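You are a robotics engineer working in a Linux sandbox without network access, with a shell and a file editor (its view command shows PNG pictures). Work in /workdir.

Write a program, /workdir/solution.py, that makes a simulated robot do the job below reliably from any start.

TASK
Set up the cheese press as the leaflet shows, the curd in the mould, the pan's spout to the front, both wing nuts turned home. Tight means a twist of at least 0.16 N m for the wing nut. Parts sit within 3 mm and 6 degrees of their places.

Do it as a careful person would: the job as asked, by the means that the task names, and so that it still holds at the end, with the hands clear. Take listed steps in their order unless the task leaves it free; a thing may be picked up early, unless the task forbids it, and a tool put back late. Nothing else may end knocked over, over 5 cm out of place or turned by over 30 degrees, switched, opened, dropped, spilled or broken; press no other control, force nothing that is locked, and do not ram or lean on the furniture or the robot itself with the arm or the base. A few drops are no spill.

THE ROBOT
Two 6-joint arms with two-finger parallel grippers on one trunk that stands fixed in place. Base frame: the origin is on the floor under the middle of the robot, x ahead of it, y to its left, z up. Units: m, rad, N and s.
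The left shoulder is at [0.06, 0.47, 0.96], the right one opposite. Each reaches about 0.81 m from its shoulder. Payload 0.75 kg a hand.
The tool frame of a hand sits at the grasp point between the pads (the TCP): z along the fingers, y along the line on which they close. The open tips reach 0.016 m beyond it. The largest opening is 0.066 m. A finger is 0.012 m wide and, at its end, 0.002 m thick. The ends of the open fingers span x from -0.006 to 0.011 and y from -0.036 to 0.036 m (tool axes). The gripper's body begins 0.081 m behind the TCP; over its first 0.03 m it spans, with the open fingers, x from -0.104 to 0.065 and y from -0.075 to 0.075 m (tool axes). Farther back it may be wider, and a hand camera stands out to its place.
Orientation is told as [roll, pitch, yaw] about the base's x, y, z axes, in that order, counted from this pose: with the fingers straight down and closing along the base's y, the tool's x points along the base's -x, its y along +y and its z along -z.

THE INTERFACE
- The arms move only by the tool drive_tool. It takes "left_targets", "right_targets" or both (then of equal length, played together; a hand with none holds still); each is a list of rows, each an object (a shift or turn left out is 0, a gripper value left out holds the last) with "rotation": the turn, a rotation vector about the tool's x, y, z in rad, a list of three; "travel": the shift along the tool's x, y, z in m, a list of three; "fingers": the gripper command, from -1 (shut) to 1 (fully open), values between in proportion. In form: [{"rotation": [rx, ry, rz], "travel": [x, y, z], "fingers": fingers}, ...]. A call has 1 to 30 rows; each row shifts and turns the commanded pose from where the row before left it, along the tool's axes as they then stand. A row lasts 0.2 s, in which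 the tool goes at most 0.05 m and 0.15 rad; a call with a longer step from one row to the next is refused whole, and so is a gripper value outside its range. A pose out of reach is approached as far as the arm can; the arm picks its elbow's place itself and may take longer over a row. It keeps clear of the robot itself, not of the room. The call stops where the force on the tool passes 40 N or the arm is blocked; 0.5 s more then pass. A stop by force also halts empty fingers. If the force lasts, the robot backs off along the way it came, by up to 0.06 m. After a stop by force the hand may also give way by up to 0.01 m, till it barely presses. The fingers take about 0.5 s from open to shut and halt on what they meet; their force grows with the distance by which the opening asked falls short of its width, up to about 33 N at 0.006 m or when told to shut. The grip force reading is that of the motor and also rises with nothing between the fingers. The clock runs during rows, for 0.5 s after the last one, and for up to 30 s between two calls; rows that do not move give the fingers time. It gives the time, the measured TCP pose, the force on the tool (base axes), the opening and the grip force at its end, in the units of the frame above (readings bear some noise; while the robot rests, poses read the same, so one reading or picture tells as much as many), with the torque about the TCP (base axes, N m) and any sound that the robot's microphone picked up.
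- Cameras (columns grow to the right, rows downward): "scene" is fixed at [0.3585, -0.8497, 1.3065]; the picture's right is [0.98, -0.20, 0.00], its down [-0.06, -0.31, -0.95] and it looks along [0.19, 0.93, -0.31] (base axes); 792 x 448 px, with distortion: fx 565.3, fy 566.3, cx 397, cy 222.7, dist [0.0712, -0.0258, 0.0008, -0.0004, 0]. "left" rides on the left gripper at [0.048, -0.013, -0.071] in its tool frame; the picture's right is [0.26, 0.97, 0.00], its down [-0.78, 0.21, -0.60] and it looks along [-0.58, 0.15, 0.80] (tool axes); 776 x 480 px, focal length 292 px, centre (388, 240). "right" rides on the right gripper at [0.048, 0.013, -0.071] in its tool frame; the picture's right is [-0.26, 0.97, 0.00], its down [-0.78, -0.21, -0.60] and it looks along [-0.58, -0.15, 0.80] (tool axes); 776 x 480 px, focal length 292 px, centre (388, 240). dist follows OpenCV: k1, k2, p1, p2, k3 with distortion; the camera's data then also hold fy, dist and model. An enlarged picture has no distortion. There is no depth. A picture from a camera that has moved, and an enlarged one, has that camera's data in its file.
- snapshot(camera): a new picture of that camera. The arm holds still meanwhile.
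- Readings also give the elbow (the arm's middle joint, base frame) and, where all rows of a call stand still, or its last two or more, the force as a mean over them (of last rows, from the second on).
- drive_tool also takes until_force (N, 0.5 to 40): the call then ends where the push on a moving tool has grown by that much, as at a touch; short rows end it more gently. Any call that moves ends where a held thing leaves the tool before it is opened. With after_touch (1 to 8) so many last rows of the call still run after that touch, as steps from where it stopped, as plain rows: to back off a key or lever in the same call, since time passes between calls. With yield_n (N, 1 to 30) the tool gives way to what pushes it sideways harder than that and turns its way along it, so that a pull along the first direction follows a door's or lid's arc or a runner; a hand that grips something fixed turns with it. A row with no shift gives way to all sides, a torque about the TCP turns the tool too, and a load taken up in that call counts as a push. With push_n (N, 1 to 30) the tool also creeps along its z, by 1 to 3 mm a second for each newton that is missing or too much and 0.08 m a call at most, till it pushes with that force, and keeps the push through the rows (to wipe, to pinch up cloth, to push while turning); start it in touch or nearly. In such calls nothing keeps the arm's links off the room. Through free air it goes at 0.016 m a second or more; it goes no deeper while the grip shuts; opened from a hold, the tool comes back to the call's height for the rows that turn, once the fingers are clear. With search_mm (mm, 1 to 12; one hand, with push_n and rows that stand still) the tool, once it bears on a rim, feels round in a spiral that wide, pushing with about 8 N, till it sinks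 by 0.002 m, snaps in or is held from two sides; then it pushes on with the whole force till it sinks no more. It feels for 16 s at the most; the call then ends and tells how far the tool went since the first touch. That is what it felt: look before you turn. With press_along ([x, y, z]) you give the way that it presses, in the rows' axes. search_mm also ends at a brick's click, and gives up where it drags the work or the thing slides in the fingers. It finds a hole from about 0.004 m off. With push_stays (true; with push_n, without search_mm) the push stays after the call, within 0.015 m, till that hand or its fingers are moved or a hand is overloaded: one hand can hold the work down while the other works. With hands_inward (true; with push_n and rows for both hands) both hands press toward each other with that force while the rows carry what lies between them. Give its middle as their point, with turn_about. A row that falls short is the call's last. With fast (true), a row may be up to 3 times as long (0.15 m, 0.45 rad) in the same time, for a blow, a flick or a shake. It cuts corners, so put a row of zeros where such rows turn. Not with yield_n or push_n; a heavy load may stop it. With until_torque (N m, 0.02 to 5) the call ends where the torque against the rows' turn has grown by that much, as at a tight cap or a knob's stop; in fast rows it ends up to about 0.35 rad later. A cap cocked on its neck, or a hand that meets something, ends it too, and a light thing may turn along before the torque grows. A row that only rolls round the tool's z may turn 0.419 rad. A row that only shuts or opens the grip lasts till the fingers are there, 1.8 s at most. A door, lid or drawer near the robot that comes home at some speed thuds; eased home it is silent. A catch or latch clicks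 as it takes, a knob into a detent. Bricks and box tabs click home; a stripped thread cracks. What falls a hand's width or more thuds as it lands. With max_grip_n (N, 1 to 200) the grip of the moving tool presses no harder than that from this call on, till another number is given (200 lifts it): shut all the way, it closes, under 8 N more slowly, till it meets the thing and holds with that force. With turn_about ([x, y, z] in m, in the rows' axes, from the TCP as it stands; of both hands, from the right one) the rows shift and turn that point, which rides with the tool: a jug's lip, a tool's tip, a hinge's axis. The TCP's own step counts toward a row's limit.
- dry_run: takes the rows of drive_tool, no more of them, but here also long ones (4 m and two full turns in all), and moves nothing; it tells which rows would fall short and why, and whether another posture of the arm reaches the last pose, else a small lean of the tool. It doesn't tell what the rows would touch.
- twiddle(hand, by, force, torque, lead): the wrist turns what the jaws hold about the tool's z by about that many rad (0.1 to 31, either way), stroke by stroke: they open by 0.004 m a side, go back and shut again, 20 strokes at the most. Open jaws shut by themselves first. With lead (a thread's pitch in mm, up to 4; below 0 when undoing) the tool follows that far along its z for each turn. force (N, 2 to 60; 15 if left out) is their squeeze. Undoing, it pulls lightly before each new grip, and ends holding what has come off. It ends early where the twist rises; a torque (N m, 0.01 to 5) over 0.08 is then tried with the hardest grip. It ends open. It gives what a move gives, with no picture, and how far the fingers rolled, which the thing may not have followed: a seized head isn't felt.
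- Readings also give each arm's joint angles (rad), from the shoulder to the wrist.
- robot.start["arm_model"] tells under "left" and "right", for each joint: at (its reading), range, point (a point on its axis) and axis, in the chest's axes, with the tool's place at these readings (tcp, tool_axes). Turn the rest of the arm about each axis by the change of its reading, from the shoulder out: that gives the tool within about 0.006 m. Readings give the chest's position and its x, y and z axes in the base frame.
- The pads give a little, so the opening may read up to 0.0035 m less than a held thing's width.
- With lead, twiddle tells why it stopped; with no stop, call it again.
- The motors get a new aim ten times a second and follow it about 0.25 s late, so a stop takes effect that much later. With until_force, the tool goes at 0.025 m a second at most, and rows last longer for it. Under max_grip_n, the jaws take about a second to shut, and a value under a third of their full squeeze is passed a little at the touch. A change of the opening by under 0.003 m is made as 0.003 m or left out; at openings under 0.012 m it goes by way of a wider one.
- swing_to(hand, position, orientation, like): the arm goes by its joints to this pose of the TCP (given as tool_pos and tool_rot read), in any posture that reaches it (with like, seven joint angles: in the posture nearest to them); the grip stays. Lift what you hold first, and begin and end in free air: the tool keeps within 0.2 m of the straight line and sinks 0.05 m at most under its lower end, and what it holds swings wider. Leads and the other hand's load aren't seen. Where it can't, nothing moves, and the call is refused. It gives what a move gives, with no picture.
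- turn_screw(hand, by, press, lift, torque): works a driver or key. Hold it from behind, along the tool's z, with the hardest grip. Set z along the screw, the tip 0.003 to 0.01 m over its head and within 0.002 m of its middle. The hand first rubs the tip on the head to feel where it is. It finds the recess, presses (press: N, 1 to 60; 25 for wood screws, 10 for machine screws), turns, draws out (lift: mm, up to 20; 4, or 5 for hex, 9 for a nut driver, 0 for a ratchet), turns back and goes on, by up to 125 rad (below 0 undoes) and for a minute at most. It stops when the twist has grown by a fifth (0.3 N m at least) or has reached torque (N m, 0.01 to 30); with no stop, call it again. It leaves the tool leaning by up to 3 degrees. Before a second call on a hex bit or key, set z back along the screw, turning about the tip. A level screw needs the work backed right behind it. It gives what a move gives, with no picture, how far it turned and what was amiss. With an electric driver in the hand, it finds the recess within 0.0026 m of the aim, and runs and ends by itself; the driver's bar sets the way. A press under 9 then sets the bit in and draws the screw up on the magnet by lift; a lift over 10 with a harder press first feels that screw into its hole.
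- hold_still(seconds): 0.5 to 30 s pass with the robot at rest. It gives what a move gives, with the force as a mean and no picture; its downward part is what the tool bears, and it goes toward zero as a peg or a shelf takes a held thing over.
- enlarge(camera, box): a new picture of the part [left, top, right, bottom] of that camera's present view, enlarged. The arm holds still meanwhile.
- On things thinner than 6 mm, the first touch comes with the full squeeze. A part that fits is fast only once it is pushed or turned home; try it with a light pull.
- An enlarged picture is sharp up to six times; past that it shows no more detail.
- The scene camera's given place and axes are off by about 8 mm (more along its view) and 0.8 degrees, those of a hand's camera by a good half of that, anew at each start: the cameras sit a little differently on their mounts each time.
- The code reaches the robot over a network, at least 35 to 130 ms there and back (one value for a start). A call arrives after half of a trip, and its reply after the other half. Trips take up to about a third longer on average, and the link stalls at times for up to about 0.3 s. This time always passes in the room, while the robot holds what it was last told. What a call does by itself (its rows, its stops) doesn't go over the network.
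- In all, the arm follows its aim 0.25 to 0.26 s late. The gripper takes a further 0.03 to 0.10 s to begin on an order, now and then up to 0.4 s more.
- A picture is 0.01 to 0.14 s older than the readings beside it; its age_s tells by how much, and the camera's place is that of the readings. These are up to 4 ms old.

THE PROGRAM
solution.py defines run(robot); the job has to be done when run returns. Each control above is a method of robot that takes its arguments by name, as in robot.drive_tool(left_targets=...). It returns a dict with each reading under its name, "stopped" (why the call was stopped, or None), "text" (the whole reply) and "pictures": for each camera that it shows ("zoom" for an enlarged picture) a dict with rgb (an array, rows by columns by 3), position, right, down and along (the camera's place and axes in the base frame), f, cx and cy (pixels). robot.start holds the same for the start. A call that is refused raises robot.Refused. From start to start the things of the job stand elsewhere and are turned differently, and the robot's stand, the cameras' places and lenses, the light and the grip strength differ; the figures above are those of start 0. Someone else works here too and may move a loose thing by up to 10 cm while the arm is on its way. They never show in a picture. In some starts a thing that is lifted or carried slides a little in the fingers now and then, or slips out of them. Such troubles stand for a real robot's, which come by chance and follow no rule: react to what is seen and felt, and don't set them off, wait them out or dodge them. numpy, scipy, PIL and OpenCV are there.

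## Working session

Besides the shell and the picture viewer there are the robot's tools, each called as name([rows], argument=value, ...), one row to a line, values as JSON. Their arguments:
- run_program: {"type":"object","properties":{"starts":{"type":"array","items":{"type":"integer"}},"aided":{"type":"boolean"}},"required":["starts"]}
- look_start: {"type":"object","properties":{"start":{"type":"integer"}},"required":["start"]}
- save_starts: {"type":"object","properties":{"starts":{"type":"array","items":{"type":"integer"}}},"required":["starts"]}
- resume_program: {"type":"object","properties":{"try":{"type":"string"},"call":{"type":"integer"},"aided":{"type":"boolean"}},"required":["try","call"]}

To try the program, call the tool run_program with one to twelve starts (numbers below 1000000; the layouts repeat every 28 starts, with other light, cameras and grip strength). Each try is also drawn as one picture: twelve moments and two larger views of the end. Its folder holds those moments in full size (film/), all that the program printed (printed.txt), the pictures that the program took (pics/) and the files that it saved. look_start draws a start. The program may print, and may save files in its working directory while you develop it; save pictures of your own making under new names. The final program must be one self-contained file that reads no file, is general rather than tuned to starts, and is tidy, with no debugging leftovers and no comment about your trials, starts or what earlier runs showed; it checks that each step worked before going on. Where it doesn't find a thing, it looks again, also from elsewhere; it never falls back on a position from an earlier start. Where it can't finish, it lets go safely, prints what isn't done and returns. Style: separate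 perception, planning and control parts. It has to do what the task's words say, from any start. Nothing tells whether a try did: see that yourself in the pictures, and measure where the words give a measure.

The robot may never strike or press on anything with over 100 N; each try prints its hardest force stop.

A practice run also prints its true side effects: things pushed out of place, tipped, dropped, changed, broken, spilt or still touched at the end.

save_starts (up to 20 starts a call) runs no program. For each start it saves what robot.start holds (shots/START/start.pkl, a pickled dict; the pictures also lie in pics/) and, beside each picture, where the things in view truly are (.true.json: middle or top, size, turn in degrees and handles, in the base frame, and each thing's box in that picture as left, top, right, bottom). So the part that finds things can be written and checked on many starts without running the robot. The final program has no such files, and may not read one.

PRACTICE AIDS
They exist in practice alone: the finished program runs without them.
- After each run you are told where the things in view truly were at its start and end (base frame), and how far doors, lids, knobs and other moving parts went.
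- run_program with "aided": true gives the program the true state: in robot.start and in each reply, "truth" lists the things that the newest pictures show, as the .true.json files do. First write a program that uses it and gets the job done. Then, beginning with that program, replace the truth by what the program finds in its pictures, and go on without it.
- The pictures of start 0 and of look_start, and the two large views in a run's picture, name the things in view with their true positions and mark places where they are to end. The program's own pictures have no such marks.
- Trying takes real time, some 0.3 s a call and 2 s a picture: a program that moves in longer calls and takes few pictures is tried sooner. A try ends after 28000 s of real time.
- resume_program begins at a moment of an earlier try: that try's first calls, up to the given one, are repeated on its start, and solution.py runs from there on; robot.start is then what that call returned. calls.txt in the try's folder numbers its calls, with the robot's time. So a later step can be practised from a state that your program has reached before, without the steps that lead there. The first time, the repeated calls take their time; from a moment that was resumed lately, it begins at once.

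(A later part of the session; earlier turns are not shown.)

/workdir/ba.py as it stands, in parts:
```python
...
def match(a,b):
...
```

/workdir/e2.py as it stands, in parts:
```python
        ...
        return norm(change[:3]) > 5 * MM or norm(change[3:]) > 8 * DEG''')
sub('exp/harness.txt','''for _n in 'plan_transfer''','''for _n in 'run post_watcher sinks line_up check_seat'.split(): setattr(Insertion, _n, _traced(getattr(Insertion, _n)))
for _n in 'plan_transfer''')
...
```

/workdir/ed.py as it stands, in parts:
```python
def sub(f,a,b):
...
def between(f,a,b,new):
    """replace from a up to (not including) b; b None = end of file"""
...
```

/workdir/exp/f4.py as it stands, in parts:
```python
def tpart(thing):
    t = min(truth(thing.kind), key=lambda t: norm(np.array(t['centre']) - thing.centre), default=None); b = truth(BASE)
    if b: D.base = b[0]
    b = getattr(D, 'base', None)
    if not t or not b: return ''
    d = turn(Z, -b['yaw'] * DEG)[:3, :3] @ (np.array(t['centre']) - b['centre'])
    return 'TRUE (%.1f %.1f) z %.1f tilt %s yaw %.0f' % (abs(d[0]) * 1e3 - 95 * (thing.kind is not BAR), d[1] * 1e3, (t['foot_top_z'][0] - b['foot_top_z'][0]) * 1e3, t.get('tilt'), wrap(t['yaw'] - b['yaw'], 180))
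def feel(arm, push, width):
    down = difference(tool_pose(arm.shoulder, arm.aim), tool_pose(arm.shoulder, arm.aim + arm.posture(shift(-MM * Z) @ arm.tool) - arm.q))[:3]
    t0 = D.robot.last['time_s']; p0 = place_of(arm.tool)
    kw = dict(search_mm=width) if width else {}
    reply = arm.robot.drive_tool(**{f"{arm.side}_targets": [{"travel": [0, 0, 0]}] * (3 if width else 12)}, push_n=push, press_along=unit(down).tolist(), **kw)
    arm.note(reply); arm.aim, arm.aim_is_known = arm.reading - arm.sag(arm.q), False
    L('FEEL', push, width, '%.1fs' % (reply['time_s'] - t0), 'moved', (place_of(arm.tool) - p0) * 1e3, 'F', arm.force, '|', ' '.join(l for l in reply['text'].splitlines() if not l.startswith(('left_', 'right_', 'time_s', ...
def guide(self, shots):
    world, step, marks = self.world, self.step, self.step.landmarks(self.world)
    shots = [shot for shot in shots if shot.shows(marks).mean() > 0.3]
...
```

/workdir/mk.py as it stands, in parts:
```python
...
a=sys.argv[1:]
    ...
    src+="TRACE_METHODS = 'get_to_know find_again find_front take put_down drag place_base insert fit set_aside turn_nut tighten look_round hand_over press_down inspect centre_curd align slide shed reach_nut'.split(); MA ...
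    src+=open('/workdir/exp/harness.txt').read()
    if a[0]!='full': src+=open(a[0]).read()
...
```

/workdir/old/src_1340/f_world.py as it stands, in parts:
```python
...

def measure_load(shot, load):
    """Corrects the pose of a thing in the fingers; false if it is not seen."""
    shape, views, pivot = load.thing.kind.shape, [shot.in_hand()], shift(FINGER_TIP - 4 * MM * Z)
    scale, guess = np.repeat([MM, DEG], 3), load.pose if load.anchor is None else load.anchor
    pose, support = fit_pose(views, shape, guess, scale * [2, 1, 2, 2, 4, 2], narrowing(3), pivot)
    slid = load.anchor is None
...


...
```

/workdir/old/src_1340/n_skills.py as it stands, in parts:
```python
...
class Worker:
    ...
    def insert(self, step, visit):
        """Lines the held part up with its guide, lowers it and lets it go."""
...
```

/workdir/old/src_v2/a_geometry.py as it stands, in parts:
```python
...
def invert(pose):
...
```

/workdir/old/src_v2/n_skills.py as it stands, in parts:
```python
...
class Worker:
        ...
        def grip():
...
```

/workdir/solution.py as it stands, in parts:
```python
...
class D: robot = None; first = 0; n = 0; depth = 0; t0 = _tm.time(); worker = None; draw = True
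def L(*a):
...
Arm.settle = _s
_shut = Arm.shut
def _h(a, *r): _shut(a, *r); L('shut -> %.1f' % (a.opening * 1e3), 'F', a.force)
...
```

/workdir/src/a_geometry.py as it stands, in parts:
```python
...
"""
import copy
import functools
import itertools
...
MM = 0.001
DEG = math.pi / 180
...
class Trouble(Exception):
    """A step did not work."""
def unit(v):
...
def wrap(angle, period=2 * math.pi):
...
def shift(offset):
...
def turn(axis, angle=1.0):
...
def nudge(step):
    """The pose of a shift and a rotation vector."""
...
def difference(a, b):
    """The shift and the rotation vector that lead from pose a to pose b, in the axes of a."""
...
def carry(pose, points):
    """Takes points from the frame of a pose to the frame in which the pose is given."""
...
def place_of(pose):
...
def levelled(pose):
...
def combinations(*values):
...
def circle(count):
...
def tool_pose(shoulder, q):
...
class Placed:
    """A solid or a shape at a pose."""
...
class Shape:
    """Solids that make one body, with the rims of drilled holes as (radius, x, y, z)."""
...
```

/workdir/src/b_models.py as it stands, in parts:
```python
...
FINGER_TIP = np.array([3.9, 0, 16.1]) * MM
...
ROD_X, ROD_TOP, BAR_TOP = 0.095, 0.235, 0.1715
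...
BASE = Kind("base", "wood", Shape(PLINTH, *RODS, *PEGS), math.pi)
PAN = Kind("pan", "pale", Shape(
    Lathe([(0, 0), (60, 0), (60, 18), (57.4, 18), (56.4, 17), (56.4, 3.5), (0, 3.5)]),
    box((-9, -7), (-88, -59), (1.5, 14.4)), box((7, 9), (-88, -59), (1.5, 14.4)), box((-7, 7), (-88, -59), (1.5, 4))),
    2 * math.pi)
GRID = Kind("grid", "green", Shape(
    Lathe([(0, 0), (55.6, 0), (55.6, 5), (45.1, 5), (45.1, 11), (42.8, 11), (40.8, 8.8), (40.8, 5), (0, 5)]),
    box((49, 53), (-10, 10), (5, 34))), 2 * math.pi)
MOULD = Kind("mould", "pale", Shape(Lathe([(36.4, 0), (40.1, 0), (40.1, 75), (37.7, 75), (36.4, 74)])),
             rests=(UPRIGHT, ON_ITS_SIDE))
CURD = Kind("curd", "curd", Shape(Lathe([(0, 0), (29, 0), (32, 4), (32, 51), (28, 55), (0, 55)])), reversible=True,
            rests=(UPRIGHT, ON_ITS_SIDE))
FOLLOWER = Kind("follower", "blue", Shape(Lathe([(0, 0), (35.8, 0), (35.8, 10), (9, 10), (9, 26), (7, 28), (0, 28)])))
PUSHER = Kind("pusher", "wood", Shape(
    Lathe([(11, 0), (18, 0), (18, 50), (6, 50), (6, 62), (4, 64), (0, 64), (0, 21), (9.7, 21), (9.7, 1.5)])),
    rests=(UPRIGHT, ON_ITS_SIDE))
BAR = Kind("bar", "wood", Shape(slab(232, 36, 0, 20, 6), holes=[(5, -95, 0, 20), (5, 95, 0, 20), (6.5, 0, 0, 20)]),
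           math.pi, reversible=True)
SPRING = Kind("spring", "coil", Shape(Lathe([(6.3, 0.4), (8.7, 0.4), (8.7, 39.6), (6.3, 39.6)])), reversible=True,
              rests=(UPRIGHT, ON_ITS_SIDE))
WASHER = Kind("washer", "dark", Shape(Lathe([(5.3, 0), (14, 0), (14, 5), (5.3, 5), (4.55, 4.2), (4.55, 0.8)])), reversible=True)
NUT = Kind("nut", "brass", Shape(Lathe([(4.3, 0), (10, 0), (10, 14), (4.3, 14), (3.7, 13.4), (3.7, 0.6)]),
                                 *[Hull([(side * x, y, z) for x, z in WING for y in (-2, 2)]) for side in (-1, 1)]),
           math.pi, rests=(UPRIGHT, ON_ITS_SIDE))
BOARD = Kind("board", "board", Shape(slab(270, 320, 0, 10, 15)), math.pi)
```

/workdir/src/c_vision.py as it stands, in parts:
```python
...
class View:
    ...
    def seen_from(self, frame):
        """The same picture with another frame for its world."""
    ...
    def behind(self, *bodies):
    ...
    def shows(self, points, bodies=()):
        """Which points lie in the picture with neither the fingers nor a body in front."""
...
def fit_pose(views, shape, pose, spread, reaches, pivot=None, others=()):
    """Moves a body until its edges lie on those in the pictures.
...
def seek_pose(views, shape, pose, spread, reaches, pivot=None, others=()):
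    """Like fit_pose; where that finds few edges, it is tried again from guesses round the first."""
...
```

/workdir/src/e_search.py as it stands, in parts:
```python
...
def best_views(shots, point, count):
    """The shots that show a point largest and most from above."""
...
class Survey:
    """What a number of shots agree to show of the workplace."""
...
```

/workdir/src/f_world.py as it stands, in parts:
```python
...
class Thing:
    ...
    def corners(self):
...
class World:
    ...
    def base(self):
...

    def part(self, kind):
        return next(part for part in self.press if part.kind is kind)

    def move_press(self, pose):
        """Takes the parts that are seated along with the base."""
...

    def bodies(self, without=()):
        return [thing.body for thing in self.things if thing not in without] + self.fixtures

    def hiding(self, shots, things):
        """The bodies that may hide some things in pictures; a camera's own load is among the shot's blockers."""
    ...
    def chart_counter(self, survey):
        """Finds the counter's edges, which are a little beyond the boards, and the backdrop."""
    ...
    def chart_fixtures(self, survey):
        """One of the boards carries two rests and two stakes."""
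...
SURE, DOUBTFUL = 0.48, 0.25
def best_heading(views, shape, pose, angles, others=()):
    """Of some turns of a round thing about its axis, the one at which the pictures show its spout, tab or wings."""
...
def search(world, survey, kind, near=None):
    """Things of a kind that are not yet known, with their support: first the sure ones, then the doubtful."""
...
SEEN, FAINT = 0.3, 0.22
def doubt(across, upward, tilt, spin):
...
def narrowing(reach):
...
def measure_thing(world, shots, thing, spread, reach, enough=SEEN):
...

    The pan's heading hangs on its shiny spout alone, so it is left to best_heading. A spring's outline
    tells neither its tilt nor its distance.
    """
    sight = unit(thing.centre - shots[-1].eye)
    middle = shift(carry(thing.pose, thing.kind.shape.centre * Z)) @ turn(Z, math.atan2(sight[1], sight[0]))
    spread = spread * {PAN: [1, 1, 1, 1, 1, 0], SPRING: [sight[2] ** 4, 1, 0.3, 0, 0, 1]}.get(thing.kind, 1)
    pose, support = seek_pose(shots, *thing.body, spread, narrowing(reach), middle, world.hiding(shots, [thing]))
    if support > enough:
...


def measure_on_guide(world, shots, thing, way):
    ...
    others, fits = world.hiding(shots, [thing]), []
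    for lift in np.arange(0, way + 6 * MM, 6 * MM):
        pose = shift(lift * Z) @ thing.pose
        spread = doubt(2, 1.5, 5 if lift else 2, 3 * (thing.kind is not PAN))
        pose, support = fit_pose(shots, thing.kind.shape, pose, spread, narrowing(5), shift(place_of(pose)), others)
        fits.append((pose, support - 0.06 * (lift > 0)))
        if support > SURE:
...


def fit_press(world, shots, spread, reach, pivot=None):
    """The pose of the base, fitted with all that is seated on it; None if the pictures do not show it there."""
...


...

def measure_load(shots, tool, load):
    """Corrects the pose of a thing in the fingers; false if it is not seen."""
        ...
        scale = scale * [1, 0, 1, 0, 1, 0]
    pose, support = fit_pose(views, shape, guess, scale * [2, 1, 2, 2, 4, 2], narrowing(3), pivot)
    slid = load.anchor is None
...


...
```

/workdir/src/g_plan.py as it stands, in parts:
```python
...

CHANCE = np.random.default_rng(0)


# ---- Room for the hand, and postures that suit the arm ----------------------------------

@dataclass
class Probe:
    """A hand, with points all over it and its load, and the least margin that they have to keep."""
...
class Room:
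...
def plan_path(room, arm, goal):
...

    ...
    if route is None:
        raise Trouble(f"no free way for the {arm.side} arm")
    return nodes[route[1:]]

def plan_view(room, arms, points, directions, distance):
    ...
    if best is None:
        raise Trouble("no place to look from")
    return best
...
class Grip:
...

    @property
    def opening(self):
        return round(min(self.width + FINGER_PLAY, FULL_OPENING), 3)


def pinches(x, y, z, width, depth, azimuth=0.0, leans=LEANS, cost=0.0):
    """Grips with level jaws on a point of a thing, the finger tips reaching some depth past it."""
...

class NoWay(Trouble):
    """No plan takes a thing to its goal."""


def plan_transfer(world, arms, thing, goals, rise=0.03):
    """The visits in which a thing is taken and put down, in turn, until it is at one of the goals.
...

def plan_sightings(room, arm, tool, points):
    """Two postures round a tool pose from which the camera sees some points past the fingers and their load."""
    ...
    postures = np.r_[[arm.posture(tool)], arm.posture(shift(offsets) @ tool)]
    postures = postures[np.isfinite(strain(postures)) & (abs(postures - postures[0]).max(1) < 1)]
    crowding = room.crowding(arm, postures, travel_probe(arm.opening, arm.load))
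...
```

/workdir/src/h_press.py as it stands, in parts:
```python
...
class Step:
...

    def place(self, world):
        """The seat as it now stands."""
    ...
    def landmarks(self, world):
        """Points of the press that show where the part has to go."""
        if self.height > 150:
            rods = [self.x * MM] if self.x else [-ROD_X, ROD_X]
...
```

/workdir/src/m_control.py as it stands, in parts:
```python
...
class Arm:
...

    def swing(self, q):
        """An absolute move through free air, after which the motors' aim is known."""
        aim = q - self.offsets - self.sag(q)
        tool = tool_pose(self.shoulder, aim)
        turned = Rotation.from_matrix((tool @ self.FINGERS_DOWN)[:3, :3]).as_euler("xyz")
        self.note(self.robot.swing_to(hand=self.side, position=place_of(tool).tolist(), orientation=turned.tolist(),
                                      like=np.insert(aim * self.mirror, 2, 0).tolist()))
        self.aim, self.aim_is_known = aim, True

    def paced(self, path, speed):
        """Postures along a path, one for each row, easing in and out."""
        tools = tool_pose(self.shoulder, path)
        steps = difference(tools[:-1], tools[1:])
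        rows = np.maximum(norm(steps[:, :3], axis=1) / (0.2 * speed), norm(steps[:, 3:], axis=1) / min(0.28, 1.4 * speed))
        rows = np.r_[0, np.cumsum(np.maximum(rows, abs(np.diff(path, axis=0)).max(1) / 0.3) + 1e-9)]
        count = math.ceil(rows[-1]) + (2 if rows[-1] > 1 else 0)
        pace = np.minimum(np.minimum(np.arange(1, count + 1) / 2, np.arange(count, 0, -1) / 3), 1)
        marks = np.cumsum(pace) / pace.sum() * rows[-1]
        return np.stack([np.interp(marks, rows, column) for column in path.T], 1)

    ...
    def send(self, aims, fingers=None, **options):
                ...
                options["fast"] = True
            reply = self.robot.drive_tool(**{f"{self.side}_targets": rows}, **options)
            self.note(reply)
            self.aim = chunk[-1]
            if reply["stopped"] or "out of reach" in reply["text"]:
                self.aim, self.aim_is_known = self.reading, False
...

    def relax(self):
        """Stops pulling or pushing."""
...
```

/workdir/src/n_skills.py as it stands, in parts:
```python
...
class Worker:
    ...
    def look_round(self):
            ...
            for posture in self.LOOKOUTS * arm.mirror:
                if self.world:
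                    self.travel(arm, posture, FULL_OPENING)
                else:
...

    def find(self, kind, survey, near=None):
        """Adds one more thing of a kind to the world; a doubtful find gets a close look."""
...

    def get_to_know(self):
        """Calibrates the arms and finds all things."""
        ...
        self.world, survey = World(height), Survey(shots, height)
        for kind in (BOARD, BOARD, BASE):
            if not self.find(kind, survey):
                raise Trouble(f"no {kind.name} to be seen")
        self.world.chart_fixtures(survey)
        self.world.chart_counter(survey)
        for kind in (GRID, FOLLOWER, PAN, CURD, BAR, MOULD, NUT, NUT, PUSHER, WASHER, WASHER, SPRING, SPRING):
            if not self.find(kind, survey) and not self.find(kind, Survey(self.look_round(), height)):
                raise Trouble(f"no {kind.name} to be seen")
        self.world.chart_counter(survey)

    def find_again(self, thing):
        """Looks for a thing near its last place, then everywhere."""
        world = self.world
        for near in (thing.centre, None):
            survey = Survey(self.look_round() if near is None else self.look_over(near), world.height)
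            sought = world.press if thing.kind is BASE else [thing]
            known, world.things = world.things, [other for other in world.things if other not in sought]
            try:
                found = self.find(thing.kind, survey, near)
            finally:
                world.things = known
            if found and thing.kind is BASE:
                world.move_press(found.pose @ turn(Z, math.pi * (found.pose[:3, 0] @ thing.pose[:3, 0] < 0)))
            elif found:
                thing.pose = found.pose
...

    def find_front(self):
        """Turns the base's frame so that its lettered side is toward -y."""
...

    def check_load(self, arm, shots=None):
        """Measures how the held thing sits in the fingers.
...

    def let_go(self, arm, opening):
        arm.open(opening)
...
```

```bash
cd /workdir && cat > src/o_insertion.py <<'EOF'


class Insertion:
    """Lines a held part up with its guide, lowers it and lets it go. Heights count from the part's seat."""

    def __init__(self, worker, step, visit):
        self.worker, self.world, self.step, self.grip = worker, worker.world, step, visit.grip
        self.arm, self.load, self.part = visit.arm, visit.arm.load, visit.arm.load.thing
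        spot = invert(step.place(self.world)) @ visit.spot.pose
        self.release, self.entry = place_of(spot)[2], (step.entry - step.height) * MM
        self.on_seat = shift(-self.release * Z) @ spot @ visit.grip.tool @ self.load.pose
        self.planned, self.sightings = self.load.pose, []

    def wanted(self, height):
        return self.step.place(self.world) @ shift(height * Z) @ self.on_seat

    def tool_at(self, height):
        return self.wanted(height) @ invert(self.load.pose)

    def off_by(self, height):
        return self.part.corners - carry(self.wanted(height), self.part.kind.shape.corners)

    def has_slid(self):
        """Whether the part is held so differently that the hand's place has to be planned anew."""
        change = difference(invert(self.planned), invert(self.load.pose))
        return norm(change[:3]) > 5 * MM or norm(change[3:]) > 8 * DEG

    def look(self, points):
        """Measures the held part; returns a picture of some points, in which the part hides what lies behind it."""
        self.part.pose = self.arm.tool @ self.load.pose
        shot = self.arm.close_up(np.r_[self.part.corners, points])
        self.worker.check_load(self.arm, shot)
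        return shot.behind(self.part.body)

    def sight_press(self, tool):
        """Measures the press from two places near a tool pose, as one picture tells distances poorly."""
        world, worker, arm = self.world, self.worker, self.arm
        scene, pitches = self.step.landmarks(world), [0]
        if self.step.on_rod:
            scene, pitches = np.r_[scene, *[part.corners[::1 + len(part.corners) // 6] for part in world.stack]], [-0.7, -0.35, 0, 0.35]
        for posture in plan_sightings(worker.room(arm), arm, tool, scene, pitches):
            worker.travel(arm, posture)
            self.sightings.append(self.look(scene))
        if not measure_press(world, self.sightings, doubt(1.5, 0.7, 0, 0.8), 6):
            raise Lost(world.base)

    def sight_guide(self):
        """Measures the guide, above all its place across the view from where the hand now is."""
        world, step, marks = self.world, self.step, self.step.landmarks(self.world)
        shots = [shot for shot in [*self.sightings, self.look(marks)] if shot.shows(marks).mean() > 0.3]
        if shots and step.guide is not BASE:
            measure_thing(world, shots[-2:], world.part(step.guide), doubt(0.7, 0.5, 0, 0), 2)
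        elif shots:
            measure_press(world, [*self.sightings, shots[-1]], doubt(1, 0.5, 0, 0.5), 3)

    def line_up(self, aside):
        for _ in range(3):
            self.arm.settle(shift(aside) @ self.tool_at(self.entry + (7 if self.part.kind is SPRING else 4) * MM))
            self.sight_guide()
            if norm((self.off_by(self.entry) - aside).mean(0)[:2]) < 0.8 * MM:
                break

    def is_down(self, height):
        off = self.off_by(height)
        return (off[:, 2].max() if self.part.kind is BAR else off[:, 2].mean()) < 4.5 * MM and norm(off.mean(0)[:2]) < 7 * MM

    def sinks(self, height, speed, aside=0 * Z):
        if self.off_by(height)[:, 2].mean() > MM:
            self.arm.glide(shift(aside) @ self.tool_at(height if height > MM else -0.5 * MM), speed)
            self.worker.check_load(self.arm)
        return self.is_down(height)

    def enters(self, aside):
        """Lowers the part a little way onto its guide; if it bears on a rod's end, the hand feels round for the hole."""
        depth = max(self.entry - 11 * MM, self.release)
        self.line_up(aside)
        if not self.sinks(depth, 0.02, aside) and self.step.on_rod and not self.has_slid():
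            self.arm.feel_down()
            self.worker.check_load(self.arm)
        return self.is_down(depth)

    def lower(self):
        """Tries the guide's middle twice, then places round it; false if the part has slid in the fingers."""
        for attempt, bearing in enumerate(CHANCE.uniform(0, 2 * math.pi) + 2 * math.pi / 3 * np.arange(5)):
            aside = (3.5 if self.step.on_rod else 1.5) * MM * turn(Z, bearing)[:3, 0] * (attempt > 1)
            if self.enters(aside) and self.sinks(self.release, 0.04):
                return True
            self.arm.glide(shift((self.entry + 0.016 - self.off_by(0)[:, 2].min()) * Z) @ self.arm.tool, 0.04)
            if self.has_slid():
                return False
        self.worker.set_aside(self.part)
        raise Trouble(f"the {self.part.kind.name} does not go in")

    def sits_right(self, seat):
        """The bar rocks on the pusher, so the height of what it carries is left open."""
        off, kind = difference(seat, self.part.pose), self.part.kind
        return (norm(off[:2]) < (8 if kind is CURD else 4.5) * MM and norm(off[3:5]) < (8 if self.step.on_rod else 5) * DEG
                and abs(off[2]) < (13 if kind in (SPRING, WASHER) else 4.5) * MM)

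    def check_seat(self):
        """Looks at the part that was let go, and in case of doubt also from elsewhere."""
        part, seat = self.part, self.wanted(0)
        scene = np.r_[part.corners, part.corners + min(self.entry, 0.025) * Z]
        for sides in ((), (-0.6, 0.6)):
            shots = [self.worker.look_at(scene, np.array([-0.5, side, 1]), 0.16) for side in sides]
            part.pose = seat
            seen = measure_on_guide(self.world, shots or [self.arm.close_up(scene, 1.3)], part, self.entry)
            if seen and self.sits_right(seat):
                part.pose = seat @ nudge(difference(seat, part.pose) * [1, 1, 0, 0, 0, 1])
                self.world.seated[self.step] = part
                return
        raise Trouble(f"the {part.kind.name} does not sit right") if seen else Lost(part)

    def run(self):
        """Seats the part, unless it has slid in the fingers."""
        self.sight_press(self.tool_at(self.entry + 0.016))
        if not self.has_slid():
            self.worker.travel(self.arm, self.arm.posture(self.tool_at(self.entry + 0.016)))
            if self.lower():
                self.part.pose = self.wanted(0)
                self.worker.let_go(self.arm, self.grip.opening)
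                self.check_seat()
EOF
python3 - <<'EOF'
from ed import *
sub('src/f_world.py','''    def part(self, kind):''','''    @property
    def stack(self):
        """The parts of the press that stay put: the bar rocks on the pusher, with all that it carries."""
        return [self.base, *[part for step, part in self.seated.items() if not step.on_rod]]

    def part(self, kind):''')
sub('src/f_world.py','''    def bodies(self, without=()):''','''    def without(self, thing):
        world = copy.copy(self)
        world.things = [other for other in self.things if other is not thing]
        return world

    def bodies(self, without=()):''')
between('src/f_world.py','def fit_press(','def measure_load(','''def fit_press(world, shots, pose, spread, reach):
    """Fits the base with the parts that are stacked on it."""
    whole = Shape(*[Placed(part.kind.shape, invert(world.base.pose) @ part.pose) for part in world.stack])
    return seek_pose(shots, whole, pose, spread, narrowing(reach), None, world.hiding(shots, world.stack))


def measure_press(world, shots, spread, reach):
    """Corrects the pose of the press; false if the pictures do not show it there."""
    pose, support = fit_press(world, shots, world.base.pose, spread, reach)
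    if support > SEEN:
        world.move_press(pose)
    return support > SEEN


def search_press(world, survey):
    """Finds the press after it was moved; false if it is not seen."""
    last, guesses = world.base.pose, sorted(survey.guesses(BASE), key=lambda guess: -guess[0])
    poses = [pose @ turn(Z, math.pi * (pose[:3, 0] @ last[:3, 0] < 0)) for _, pose in guesses
             if norm(place_of(pose) - place_of(last)) < 0.2]
    pose, support = max((fit_press(world, best_views(survey.shots, place_of(pose), 4), pose, doubt(6, 1, 0, 8), 14)
                         for pose in [last, *poses[:5]]), key=lambda fit: fit[1])
    if support > SEEN:
        world.move_press(pose)
    return support > SEEN


def measure_nut(world, shot, nut):
    """Corrects the pose of a nut on its rod; false if it is not seen."""
    nut.pose = best_heading([shot], *nut.body, circle(60) / 2 - 90 * DEG)
    return measure_thing(world, [shot], nut, doubt(0.8, 0.7, 0, 3), 3)


''')
sub('src/f_world.py','''    The pan's heading hangs on its shiny spout alone, so it is left to best_heading. A spring's outline
    tells neither its tilt nor its distance.
''','''    The pan's heading hangs on its shiny spout alone, so it is left to best_heading. A spring's outline
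    tells neither its tilt nor its distance, and a washer that is seen edge on tells its tilt poorly.
''')
sub('src/f_world.py','''    spread = spread * {PAN: [1, 1, 1, 1, 1, 0], SPRING: [sight[2] ** 4, 1, 0.3, 0, 0, 1]}.get(thing.kind, 1)
''','''    spread = spread * {PAN: [1, 1, 1, 1, 1, 0], SPRING: [sight[2] ** 4, 1, 0.3, 0, 0, 1],
                       WASHER: [1, 1, 0.5, 0.15, 0.15, 0]}.get(thing.kind, 1)
''')
sub('src/f_world.py','''    for lift in np.arange(0, way + 6 * MM, 6 * MM):
''','''    for lift in [*np.arange(0, way + 6 * MM, 6 * MM), *[-5 * MM] * (thing.kind in (SPRING, WASHER))]:
''')
sub('src/f_world.py','''support - 0.06 * (lift > 0)))''','''support - 0.06 * (lift != 0)))''')
between('src/f_world.py','def measure_load(','    pose, support = fit_pose(views, shape, guess','''def measure_load(shot, load):
    """Corrects the pose of a thing in the fingers; false if it is not seen."""
    shape, views, pivot = load.thing.kind.shape, [shot.seen_from(shot.tool)], shift(FINGER_TIP - 4 * MM * Z)
    scale, guess = np.repeat([MM, DEG], 3), load.pose if load.anchor is None else load.anchor
''')
between('src/n_skills.py','    def check_load(','    def let_go(','''    def check_load(self, arm, shot=None):
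        """Measures how the held thing sits in the fingers; the squeezed curd and a spring can only be felt."""
        load, thing = arm.load, arm.load.thing
        thing.pose = arm.tool @ load.pose
        if not arm.grips(load.width):
            raise Lost(thing)
        if thing.kind not in (CURD, SPRING) and not measure_load(shot or arm.close_up(thing.corners), load):
            raise Lost(thing)
        thing.pose = arm.tool @ load.pose

''')
between('src/n_skills.py','    def find(self, kind','    def get_to_know(','''    def find(self, world, kind, survey, near=None):
        """A thing of a kind that a world lacks, or None; a doubtful find gets a close look."""
        for thing, support in search(world, survey, kind, near):
            if support < SURE and world.backdrop is not None:
                with contextlib.suppress(NoWay):
                    shots = [self.look_at(thing.corners, np.array([-0.4, side, 1]), 0.14) for side in (-0.4, 0.4)]
                    thing.pose, support = fit_pose(shots, *thing.body, doubt(5, 2, 5, 10), narrowing(8), others=world.bodies())
            if support > SEEN + 0.05:
                return Thing(kind, levelled(thing.pose) if kind in (BASE, BOARD) else thing.pose)
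        return None

    def add(self, kind, survey):
        """Adds one more thing to the world; if need be it looks round again."""
        world = self.world
        thing = self.find(world, kind, survey) or self.find(world, kind, Survey(self.look_round(), world.height))
        if not thing:
            raise Trouble(f"no {kind.name} to be seen")
        world.things.append(thing)

''')
between('src/n_skills.py','''        for kind in (BOARD, BOARD, BASE):''','    def find_front(','''        for kind in (BOARD, BOARD, BASE):
            self.add(kind, survey)
        self.world.chart_fixtures(survey)
        self.world.chart_counter(survey)
        for kind in (GRID, FOLLOWER, PAN, CURD, BAR, MOULD, NUT, NUT, PUSHER, WASHER, WASHER, SPRING, SPRING):
            self.add(kind, survey)
        self.world.chart_counter(survey)

    def find_again(self, thing):
        """Looks for a loose thing near its last place, then everywhere; for the tall press only from high above."""
        world = self.world
        if thing.kind is BASE:
            if search_press(world, Survey(self.look_round(), world.height)):
                return
        else:
            for near in (thing.centre, None):
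                shots = self.look_round() if near is None else self.look_over(near)
                found = self.find(world.without(thing), thing.kind, Survey(shots, world.height), near)
                if found:
                    thing.pose = found.pose
                    return
        raise Trouble(f"the {thing.kind.name} is nowhere to be seen")

''')
sub('src/n_skills.py','''                if self.world:
''','''                if self.world and self.world.backdrop is not None:
''')
sub('src/a_geometry.py','import copy\n','import contextlib\nimport copy\n')
sub('src/g_plan.py','''class NoWay(Trouble):
    """No plan takes a thing to its goal."""


''','')
sub('src/g_plan.py','''CHANCE = np.random.default_rng(0)

''','''CHANCE = np.random.default_rng(0)


class NoWay(Trouble):
    """No plan was found."""

''')
sub('src/g_plan.py','raise Trouble("no place to look from")','raise NoWay("no place to look from")')
sub('src/g_plan.py','raise Trouble(f"no free way','raise NoWay(f"no free way')
between('src/g_plan.py','def plan_sightings(',"    postures = postures[np.isfinite(strain(postures)) & (abs(postures - postures[0])",'''def plan_sightings(room, arm, tool, points, pitches):
    """Two postures round a tool pose from which the camera sees some points past the fingers and their load."""
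    bearing, away, up, pitch = combinations(circle(12), [0.025, 0.05, 0.09, 0.16], [0.005, 0.03, 0.07], pitches)
    offsets = turn(Z, bearing)[:, :3, 0] * away[:, None] + np.outer(up, Z)
    postures = np.r_[[arm.posture(tool)], arm.posture(shift(offsets) @ tool @ turn(Y, pitch))]
''')
sub('src/h_press.py','''    def place(self, world):''','''    @property
    def on_rod(self):
        return self.entry * MM > BAR_TOP

    def place(self, world):''')
sub('src/h_press.py','if self.height > 150:','if self.on_rod:')
between('src/m_control.py','    def swing(self, q):','    def paced(','''    def swing(self, q):
        """An absolute move through free air, after which the motors' aim is known."""
        aim = q - self.offsets - self.sag(q)
        tool = tool_pose(self.shoulder, aim)
        turned = Rotation.from_matrix((tool @ self.FINGERS_DOWN)[:3, :3]).as_euler("xyz")
        with contextlib.suppress(self.robot.Refused):
            self.note(self.robot.swing_to(hand=self.side, position=place_of(tool).tolist(), orientation=turned.tolist(),
                                          like=np.insert(aim * self.mirror, 2, 0).tolist()))
            self.aim, self.aim_is_known = aim, True

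    def drive(self, rows, **options):
        try:
            reply = self.robot.drive_tool(**{f"{self.side}_targets": rows}, **options)
        except self.robot.Refused as refusal:
            raise Trouble(f"a move was refused: {refusal}") from refusal
        self.note(reply)
        return reply

''')
sub('src/m_control.py','''            reply = self.robot.drive_tool(**{f"{self.side}_targets": rows}, **options)
            self.note(reply)
            self.aim = chunk[-1]
''','''            reply, self.aim = self.drive(rows, **options), chunk[-1]
''')
sub('src/m_control.py','''    def relax(self):''','''    def feel_down(self):
        """Feels round in a spiral until the held thing sinks, and presses it on down."""
        lower = self.aim + self.posture(shift(-MM * Z) @ self.tool) - self.q
        down = unit(difference(*tool_pose(self.shoulder, np.array([self.aim, lower])))[:3])
        self.drive([{"travel": [0, 0, 0]}] * 3, push_n=3, search_mm=5, press_along=down.tolist())
        self.aim, self.aim_is_known = self.reading, False
        self.swing(self.q)

    def relax(self):''')
sub('exp/harness.txt',"'run post_watcher sinks line_up check_seat'","'run sinks enters check_seat'")
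sub('exp/harness.txt',"_shut = Arm.shut","""def tpart(thing):
    t = min(truth(thing.kind), key=lambda t: norm(np.array(t['centre']) - thing.centre), default=None); b = truth(BASE)
    if b: D.base = b[0]
    b = getattr(D, 'base', None)
    if not t or not b: return ''
    d = (np.array(t['centre']) - b['centre']) * [1, 1, 0]; x = turn(Z, b['yaw'] * DEG)[:3, 0]
    if thing.kind in (SPRING, WASHER, NUT): d -= x * ROD_X * np.sign(d @ x)
    return 'TRUE (%.0f %.0f) z%.0f t%s y%.0f' % (d[0] * 1e3, d[1] * 1e3, (t['foot_top_z'][0] - b['foot_top_z'][0]) * 1e3, t.get('tilt'), wrap(t['yaw'] - b['yaw'], 180))
_line = Insertion.line_up
def _l(s, aside): _line(s, aside); L('HOVER', (s.off_by(0).mean(0)[:2] * 1e3).round(1), tpart(s.part))
Insertion.line_up = _l
_feel = Arm.feel_down
def _f(a):
    t, p = D.robot.last['time_s'], place_of(a.tool); _feel(a); L('FEEL %.0fs' % (D.robot.last['time_s'] - t), ((place_of(a.tool) - p) * 1e3).round(1))
Arm.feel_down = _f
_shut = Arm.shut""")
EOF
grep -n "registered\|side_views\|measure_press(.*pivot\|\.bodies" src/*.py | head -20; python3 mk.py exp/f3.py 025_start0:361
```

```text
src/f_world.py:87:        return self.bodies([*things, *self.all(BOARD), *[shot.arm.load.thing for shot in shots if shot.arm.load]])
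src/f_world.py:160:    views, others = best_views(shots, np.array([*centre[:2], ground + 0.01]), 5), world.bodies(world.all(BOARD))
src/g_plan.py:60:        self.solids = [Placed(solid, pose) for shape, pose in [*world.bodies(without), *more] for solid in shape.solids]
src/n_skills.py:34:                    [body for other in others for body in other.bodies])
src/n_skills.py:88:                    thing.pose, support = fit_pose(shots, *thing.body, doubt(5, 2, 5, 10), narrowing(8), others=world.bodies())
2779 lines
```

resume_program(try="025_start0", call=361, aided=true)

```text
start 0: the program ran to its end; ended at 1475 s after 538 calls; force stops 0; side effects: none; picture: runs/031_start0/film.png
truly, at the start (base frame, m): press base middle [0.567, 0.145, 1.032], turned -114.0 degrees; drip pan middle [0.601, 0.557, 0.934], turned -90.0 degrees; draining grid middle [0.678, 0.382, 0.942], turned -87.0 degrees; cheese mould middle [0.458, 0.374, 0.962], turned 139.0 degrees; wrapped curd middle [0.468, 0.487, 0.952], turned -90.0 degrees; follower disc middle [0.43, 0.602, 0.939], turned 50.0 degrees; pusher block middle [0.446, -0.113, 0.957], turned -49.0 degrees; pressure bar middle [0.644, -0.208, 0.935], turned -93.0 degrees; press spring middle [0.414, -0.193, 0.935], turned 90.0 degrees; spring washer middle [0.558, -0.224, 0.935], turned -93.0 degrees; press spring middle [0.397, -0.304, 0.923], turned -96.0 degrees; spring washer middle [0.555, -0.288, 0.935], turned -93.0 degrees; wing nut middle [0.475, -0.208, 0.934], turned 128.0 degrees; wing nut middle [0.47, -0.274, 0.937], turned -93.0 degrees; press parts board middle [0.559, -0.204, 0.928], turned -93.0 degrees; dairy board middle [0.552, 0.472, 0.92], turned -90.0 degrees
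truly, at the end (base frame, m): press base middle [0.49, 0.155, 1.032], turned -98.0 degrees; drip pan middle [0.476, 0.157, 0.952], turned -98.0 degrees; draining grid middle [0.49, 0.155, 0.964], turned -98.0 degrees; cheese mould middle [0.489, 0.156, 0.989], turned 117.0 degrees; follower disc middle [0.489, 0.156, 1.021], turned 10.0 degrees; pusher block middle [0.489, 0.156, 1.049], turned -13.0 degrees; pressure bar middle [0.49, 0.156, 1.077], turned 82.0 degrees; spring washer middle [0.503, 0.25, 1.129], turned -114.0 degrees; press spring middle [0.476, 0.063, 1.107], turned 178.0 degrees; spring washer middle [0.476, 0.062, 1.129], turned -131.0 degrees; wing nut middle [0.504, 0.249, 1.146], turned -169.0 degrees; wing nut middle [0.476, 0.061, 1.153], turned -39.0 degrees; press parts board middle [0.56, -0.203, 0.928], turned -93.0 degrees
truly, parts that move: baking cabinet left drawer slides from 0 (shut) to 424 (open) mm: 0 at the start, 0 to 0 on the way, 0 at the end
    try: r = f(*a, **k)
             ~^^^^^^^^^
  File "solution.py", line 2408, in reach_nut
    self.watch_nut(arm, nut)
    ~~~~~~~~~~~~~~^^^^^^^^^^
  File "solution.py", line 2415, in watch_nut
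    raise Lost(self.world.base)
<run_path>.Lost: the base was lost from sight
```

```bash
cd /workdir && python3 lg.py 031_start0 -b | cut -c1-150 | grep -v "sinks\|enters" | head -150
```

```text
#363 t537 r4 fit step9:washer
#389 t595 r94 run left washer off [-21.9 -255.1 -179.2]
#397 t608 r118 HOVER [0.1 0.4] TRUE (1 -0) z240 t0 y-15
#403 t617 r133 check_seat left washer off [0 0 0]
#404 t617 r134 fit step10:washer
#415 t632 r160 run right washer off [83.3 -345.7 -164.9]
#432 t653 r205 HOVER [0.4 -0.3] TRUE (1 -1) z241 t0 y-33
#436 t661 r227 FEEL 5s [-0.8 -0.3 -26.6]
#439 t664 r232 check_seat right washer off [0 0 0]
#440 t664 r233 fit step11:nut
#485 t735 r338 run left nut off [-37 -353.3 -185.7]
#494 t750 r365 HOVER [0.4 -0.7] TRUE (-1 -1) z238 t0 y-28
#498 t756 r375 check_seat left nut off [0 0 0]
#499 t756 r377 fit step12:nut
#508 t769 r395 run right nut off [-0 -333.6 -186.7]
#519 t782 r422 HOVER [0 -0.4] TRUE (2 -2) z238 t2 y60
#523 t787 r433 check_seat right nut off [0 0 0]
#524 t787 r435 reach_nut nut[498 255 1152] t0
#524 t787 r435 plan_strokes -> [left 0.785 4.89] 0s
#531 t799 r451 nut h 224.1 yaw 53 lag -0 true z 226.0 yaw 52 base -99
#537 t809 r467 stroke WING sq 8 {} sweep 43/43 w 45.4>45.4 Mz 0.08>0.21 F [-10.2 1.4 -0.4] 
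#540 t812 r474 nut h 224.1 yaw 9 lag -1 true z 226.0 yaw 9 base -99
#543 t822 r494 stroke hub sq 8 {} sweep 89/89 w 18.1>18.1 Mz 0.11>0.08 F [-1.3 0.2 0 ] 
#546 t826 r501 nut h 223.9 yaw -79 lag 0 true z 225.0 yaw -80 base -99
#549 t834 r517 stroke WING sq 8 {} sweep 90/91 w 45.4>45.4 Mz 0.13>0.24 F [-11.4 2.1 -9.1] 
#552 t838 r522 nut h 223.5 yaw -170 lag -0 true z 225.0 yaw -170 base -99
#555 t847 r539 stroke hub sq 8 {} sweep 90/90 w 18.1>18.2 Mz 0.13>0.23 F [-12.5 2 -9.9] 
#558 t851 r545 nut h 223.3 yaw 101 lag 1 true z 225.0 yaw 100 base -99
#561 t858 r558 stroke WING sq 8 {} sweep 91/91 w 45.6>45.6 Mz -0.03>0.16 F [-11.5 1 -5 ] 
#564 t862 r564 nut h 222.6 yaw 11 lag 1 true z 224.0 yaw 11 base -99
#567 t872 r580 stroke hub sq 8 {} sweep 90/91 w 18.1>18.1 Mz -0.11>0.23 F [-7.8 0.3 0.8] 
#570 t876 r586 nut h 222.5 yaw -79 lag 1 true z 224.0 yaw -79 base -99
#573 t884 r599 stroke WING sq 8 {} sweep 91/91 w 45.4>45.4 Mz -0.20>0.23 F [-9.3 -0.3 -0.3] 
#576 t887 r605 nut h 222.4 yaw -169 lag 1 true z 224.0 yaw -169 base -99
#580 t898 r620 stroke hub sq 8 {} sweep 91/91 w 18.1>18.1 Mz 0.00>0.16 F [-11.5 1.6 0.2] 
#583 t902 r625 nut h 222.2 yaw 101 lag 1 true z 223.0 yaw 100 base -99
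#586 t910 r639 stroke WING sq 8 {} sweep 91/91 w 45.4>45.4 Mz -0.12>0.18 F [-9.4 1.5 -0.3] 
#589 t913 r646 nut h 221.4 yaw 10 lag 0 true z 223.0 yaw 10 base -99
#592 t923 r663 stroke hub sq 8 {} sweep 90/90 w 18.1>18.1 Mz -0.11>0.26 F [-2.9 0 -0.7] 
#595 t927 r669 nut h 221.2 yaw -79 lag 1 true z 223.0 yaw -79 base -99
#598 t935 r683 stroke WING sq 8 {} sweep 91/91 w 45.6>45.4 Mz -0.14>0.20 F [-10.9 1.4 -1 ] 
#601 t939 r688 nut h 221.1 yaw -167 lag 3 true z 222.0 yaw -167 base -99
#606 t950 r705 stroke hub sq 8 {} sweep 93/93 w 18.1>18.1 Mz 0.01>0.22 F [-10.7 0.8 -2.2] 
#609 t954 r711 nut h 220.8 yaw 101 lag 1 true z 222.0 yaw 101 base -98
#613 t963 r727 stroke WING sq 8 {} sweep 91/91 w 45.4>45.4 Mz -0.17>0.23 F [-8.4 0.2 -0.3] 
#616 t967 r733 nut h 220.5 yaw 10 lag 0 true z 222.0 yaw 10 base -98
#619 t976 r750 stroke hub sq 8 {} sweep 90/90 w 18.1>18.1 Mz -0.14>0.22 F [-10 1.2 -0.3] 
#622 t981 r755 nut h 219.9 yaw -79 lag 1 true z 221.0 yaw -79 base -98
#625 t988 r770 stroke WING sq 8 {} sweep 91/91 w 45.6>45.3 Mz 0.09>0.18 F [-9.7 1.9 0 ] 
#628 t992 r775 nut h 219.7 yaw -166 lag 4 true z 221.0 yaw -166 base -98
#632 t1002 r793 stroke hub sq 8 {} sweep 94/94 w 18.1>18.1 Mz 0.16>0.21 F [-7.1 -1.2 -5.9] 
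#635 t1006 r799 nut h 219.5 yaw 101 lag 1 true z 221.0 yaw 101 base -98
#639 t1014 r813 stroke WING sq 8 {} sweep 91/91 w 45.6>45.6 Mz -0.14>0.21 F [-8.7 0 -0.1] 
#642 t1018 r818 nut h 219.0 yaw 12 lag 1 true z 221.0 yaw 12 base -98
#645 t1028 r833 stroke hub sq 8 {} sweep 92/92 w 18.1>18.1 Mz 0.20>0.22 F [-7.5 1 0.5] 
#648 t1032 r839 nut h 218.8 yaw -79 lag 1 true z 220.0 yaw -79 base -98
#651 t1039 r852 stroke WING sq 8 {} sweep 90/91 w 45.4>45.4 Mz 0.06>0.20 F [-8.2 0 0.6] 
#654 t1043 r857 nut h 218.5 yaw -170 lag -0 true z 220.0 yaw -170 base -98
#657 t1052 r873 stroke hub sq 8 {} sweep 90/90 w 18.1>18.1 Mz 0.04>0.23 F [-9.3 0.3 -0.1] 
#660 t1057 r879 nut h 218.2 yaw 101 lag 1 true z 220.0 yaw 101 base -98
#665 t1067 r897 stroke WING sq 8 {} sweep 91/91 w 45.6>45.4 Mz 0.07>0.19 F [-9.1 -0.1 -0.3] 
#668 t1070 r904 nut h 217.8 yaw 14 lag 4 true z 219.0 yaw 14 base -98
#672 t1081 r924 stroke hub sq 8 {} sweep 94/94 w 18.2>18.2 Mz 0.11>0.21 F [-10.8 1.2 -5.6] 
#675 t1084 r930 nut h 217.6 yaw -78 lag 1 true z 219.0 yaw -79 base -98
#679 t1093 r946 stroke WING sq 8 {} sweep 91/92 w 45.4>45.4 Mz 0.09>0.20 F [-10.6 1.6 -4.7] 
#682 t1097 r952 nut h 217.2 yaw -169 lag 1 true z 219.0 yaw -169 base -98
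#683 t1099 r953 reach_nut nut[472 66 1154] t0
#683 t1099 r954 plan_strokes -> [left 1.13 4.54] 0s
#687 t1104 r962 !! reach_nut Lost the base was lost from sight
#687 t1104 r962 find_again base[485 165 1034] t0
#687 t1104 r962 look_round 
#731 t1172 r1047 reach_nut nut[473 68 1153] t0
#731 t1172 r1048 plan_strokes -> [left 1.13 4.54] 0s
#736 t1188 r1063 !! reach_nut Lost the base was lost from sight
#736 t1188 r1063 find_again base[487 165 1034] t0
#736 t1188 r1063 look_round 
#772 t1248 r1141 reach_nut nut[473 68 1153] t0
#772 t1248 r1141 plan_strokes -> [left 1.13 4.54] 0s
#777 t1263 r1158 !! reach_nut Lost the base was lost from sight
#777 t1263 r1158 find_again base[487 165 1034] t0
#777 t1263 r1158 look_round 
#813 t1322 r1247 reach_nut nut[473 68 1153] t0
#813 t1322 r1247 plan_strokes -> [left 1.13 4.54] 0s
#816 t1332 r1259 !! reach_nut Lost the base was lost from sight
#816 t1332 r1259 find_again base[486 161 1034] t0
#816 t1332 r1259 look_round 
#852 t1390 r1344 reach_nut nut[473 68 1153] t0
#852 t1390 r1344 plan_strokes -> [left 1.13 4.54] 0s
#857 t1403 r1359 !! reach_nut Lost the base was lost from sight
#857 t1403 r1359 find_again base[486 165 1034] t0
#857 t1403 r1359 look_round 
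#894 t1463 r1449 reach_nut nut[473 68 1153] t0
#894 t1463 r1449 plan_strokes -> [left 1.13 4.54] 0s
#899 t1475 r1464 !! reach_nut Lost the base was lost from sight
#899 t1475 r1464 Traceback (most recent call last):
#899 t1475 r1464 end
```

```bash
cd /workdir && python3 lg.py 031_start0 683 740 -a | cut -c1-150; python3 tr.py 031_start0 524 690 "wing nut" | cut -c1-60 | awk 'NR%3==1'; python3 - <<'EOF'
import re
fs=[int(m) for l in open('/workdir/runs/031_start0/log.txt') if re.match(r'#(68[3-9]|7[0-3]\d) ',l) for m in re.findall(r' fit(\d+)',l)]
print(fs)
import subprocess
subprocess.run(['python3','sheet.py','o.png','3','0.55']+['runs/031_start0/fit%03d.jpg'%f for f in fs[:9]])
EOF
```

```text
#683 t1099 r953 reach_nut nut[472 66 1154] t0
#683 t1099 r954 plan_strokes -> [left 1.13 4.54] 0s
  f93 s press .35 0.8 5.5 -0.1 | -0 0 4
  f94 t nut .26 0.6 1.1 -1.3 | 0 -0 2
#687 t1104 r962 !! reach_nut Lost the base was lost from sight
#687 t1104 r962 find_again base[485 165 1034] t0
#687 t1104 r962 look_round 
  f95 s press .61 1.4 -3.8 -0.2 | -0 -0 -4
  f96 s press .60 -3.2 1.0 1.3 | -0 0 -1
#731 t1172 r1047 reach_nut nut[473 68 1153] t0
#731 t1172 r1048 plan_strokes -> [left 1.13 4.54] 0s
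  f97 s press .38 0.2 4.0 0.0 | -0 0 3
  f98 t nut .25 0.6 0.6 -1.4 | -0 0 3
#736 t1188 r1063 !! reach_nut Lost the base was lost from sight
#736 t1188 r1063 find_again base[487 165 1034] t0
#736 t1188 r1063 look_round 
524 base(489 155)  wing nut(14 94 z226 t0 y151) wing nut(-15
543 base(489 155)  wing nut(14 94 z225 t0 y19) wing nut(-14 
561 base(489 155)  wing nut(14 94 z224 t0 y110) wing nut(-14
580 base(489 155)  wing nut(14 94 z223 t0 y-161) wing nut(-1
598 base(489 155)  wing nut(14 94 z222 t0 y-68) wing nut(-14
613 base(489 155)  wing nut(14 94 z222 t0 y108) wing nut(-14
625 base(489 155)  wing nut(14 94 z221 t0 y-68) wing nut(-14
645 base(489 155)  wing nut(14 94 z220 t0 y19) wing nut(-14 
656 base(490 155)  wing nut(13 94 z220 t0 y-72) wing nut(-14
671 base(490 155)  wing nut(14 94 z219 t0 y111) wing nut(-14
[93, 94, 95, 96, 97, 98]
```

View /workdir/o.png

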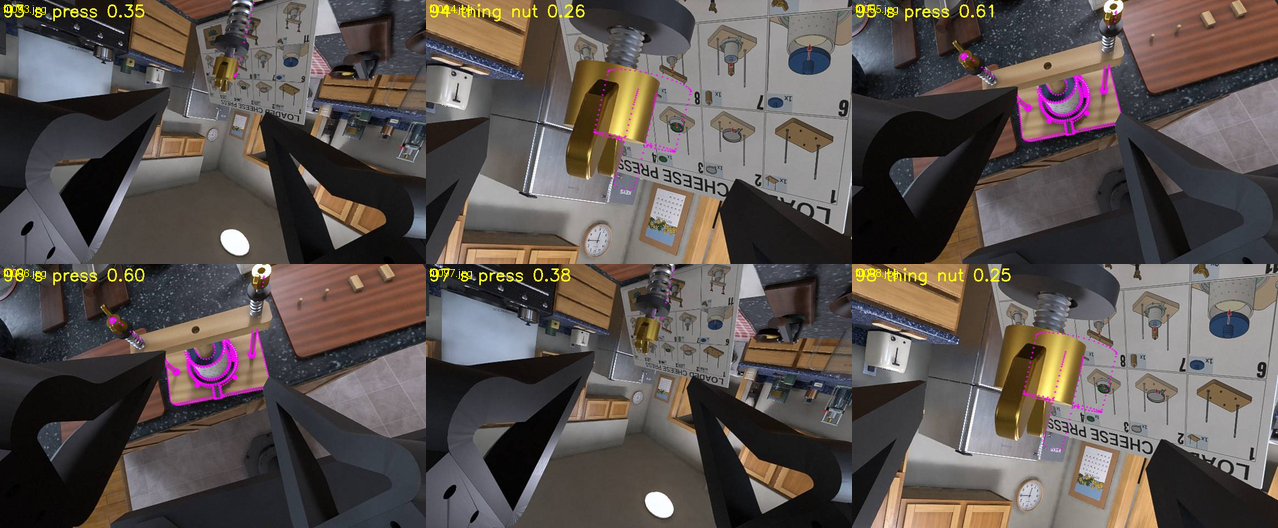

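```bash
cd /workdir && for r in 030_start0 031_start0; do python3 tr.py $r 361 800 "washer" "spring" | cut -c1-20 | awk '{k=$2" "$3; if(k!=p)print; p=k}' | tr '\n' ';'; echo; done; python3 lg.py 031_start0 363 531 -a | grep -v "settle\|plan_tr\|shut" | grep "press\|nut" | cut -c1-110 | head -70
```

```text
362 base(488 155)  s;409 base(489 155)  w;411 base(488 155)  w;513 base(487 154)  w;583 base(483 152)  w;585 base(483 151)  w;595 base(484 151)  w;597 base(483 151)  w;671 base(481 149)  w;673 base(482 147)  w;
362 base(488 155)  s;520 base(489 155)  w;656 base(490 155)  w;
  f11 s press .60 -0.6 -0.3 0.4 | -0 0 0
  f13 s press .59 -0.0 0.1 0.1 | -0 0 0
  f24 s press .55 -0.1 -0.1 -0.9 | -0 -0 -0
  f26 s press .54 0.1 0.2 -0.2 | -0 -0 -0
  f28 s press .54 0.0 0.1 -0.0 | -0 -0 -0
  f30 s press .55 0.0 0.0 -0.1 | -0 -0 0
#440 t664 r233 fit step11:nut
#440 t664 r234 take nut[476 -203 936] t88 <right lean -8 az 38 at [466 -211 936] c1.2>
  f35 t nut .75 -0.9 0.8 -1.7 | -2 0 -1
  f36 t nut .79 -0.3 -0.1 -0.1 | -0 0 -0
  f37 l nut .82 1.0 0.3 -0.4 | -0 0 -0
  f38 l nut .78 -0.0 -0.0 0.0 | -0 -0 -0
  f39 t nut .78 1.0 -0.1 -0.8 | -0 -0 -0
#456 t687 r271 take nut[456 -125 936] t90 <right lean 50 az -9 at [468 -127 936] c0.1>
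  f40 t nut .66 -0.1 0.4 -1.7 | -0 -1 -0
  f41 t nut .57 0.1 0.1 0.1 | 0 1 0
  f42 l nut .64 0.2 0.2 -0.4 | 1 -0 -0
  f43 l nut .61 1.8 -0.1 -1.4 | 3 3 2
  f44 t nut .65 -0.9 -1.1 0.2 | -0 -0 -1
#472 t713 r308 take nut[458 -100 938] t0 <left lean 60 az -32 at [458 -100 926] c0.2>
  f45 t nut .81 -0.4 0.9 -0.5 | 0 0 0
  f46 t nut .84 -0.0 -0.3 0.2 | 0 0 0
  f47 l nut .85 -0.4 -0.1 0.6 | 0 0 0
#485 t735 r338 run left nut off [-37 -353.3 -185.7]
  f48 l nut .80 -0.1 0.0 0.0 | 0 0 0
  f49 l nut .83 -0.0 0.0 -0.1 | 0 0 0
  f50 s press .61 0.3 -0.6 0.6 | -0 0 -0
#490 t747 r358 enters left nut off [-144.7 86 30.4] [0 -0 0]
  f51 l nut .86 -0.1 0.0 0.1 | -0 -0 -0
  f52 s press .60 -0.0 0.0 0.1 | -0 0 0
#494 t750 r365 sinks left nut off [0.4 -0.7 12.4] 0 0.02 [0 -0 0]
  f53 l nut .87 -0.1 0.0 -0.0 | 0 0 0
#496 t753 r372 sinks left nut off [0.3 -0.2 -0.2] 0 0.04
#498 t756 r375 check_seat left nut off [0 0 0]
  f54 o nut .81 -0.1 0.7 -0.5 | -0 -0 0
#499 t756 r377 fit step12:nut
#499 t756 r377 take nut[471 -269 938] t0 <right lean 60 az -2 at [471 -269 926] c0.4>
  f55 t nut .83 0.2 0.6 -0.2 | -0 -0 0
  f56 t nut .86 0.0 0.1 -0.3 | -0 0 0
  f57 l nut .80 0.2 0.3 0.5 | 0 -0 -0
#508 t769 r395 run right nut off [-0 -333.6 -186.7]
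  f58 l nut .72 0.2 -0.0 0.4 | 0 2 0
  f59 l nut .70 0.2 -0.0 0.5 | 0 2 0
  f60 s press .56 0.0 -0.1 -0.1 | -0 -0 -0
#513 t777 r409 enters right nut off [-3.1 -168.1 24.9] [0 -0 0]
  f61 l nut .72 0.3 -0.1 0.3 | 0 2 0
  f62 s press .54 0.0 0.1 -0.1 | -0 -0 0
  f63 l nut .71 0.3 -0.0 0.3 | 0 2 0
  f64 s press .55 0.0 0.0 -0.0 | -0 -0 0
#519 t782 r422 sinks right nut off [0 -0.4 12.1] 0 0.02 [0 -0 0]
  f65 l nut .84 0.2 0.0 -0.1 | 1 2 0
#521 t784 r430 sinks right nut off [-1.2 0.5 -1 ] 0 0.04
#523 t787 r433 check_seat right nut off [0 0 0]
  f66 o nut .80 -0.3 0.8 -0.6 | -0 -0 -1
#524 t787 r435 reach_nut nut[498 255 1152] t0
  f67 s press .61 -0.6 -0.8 1.4 | 0 -0 1
  f68 t nut .82 1.7 0.5 -1.7 | 0 -0 -12
  f69 t nut .83 0.1 -0.2 -0.2 | -0 -0 -0
#531 t799 r451 nut h 224.1 yaw 53 lag -0 true z 226.0 yaw 52 base -99
```

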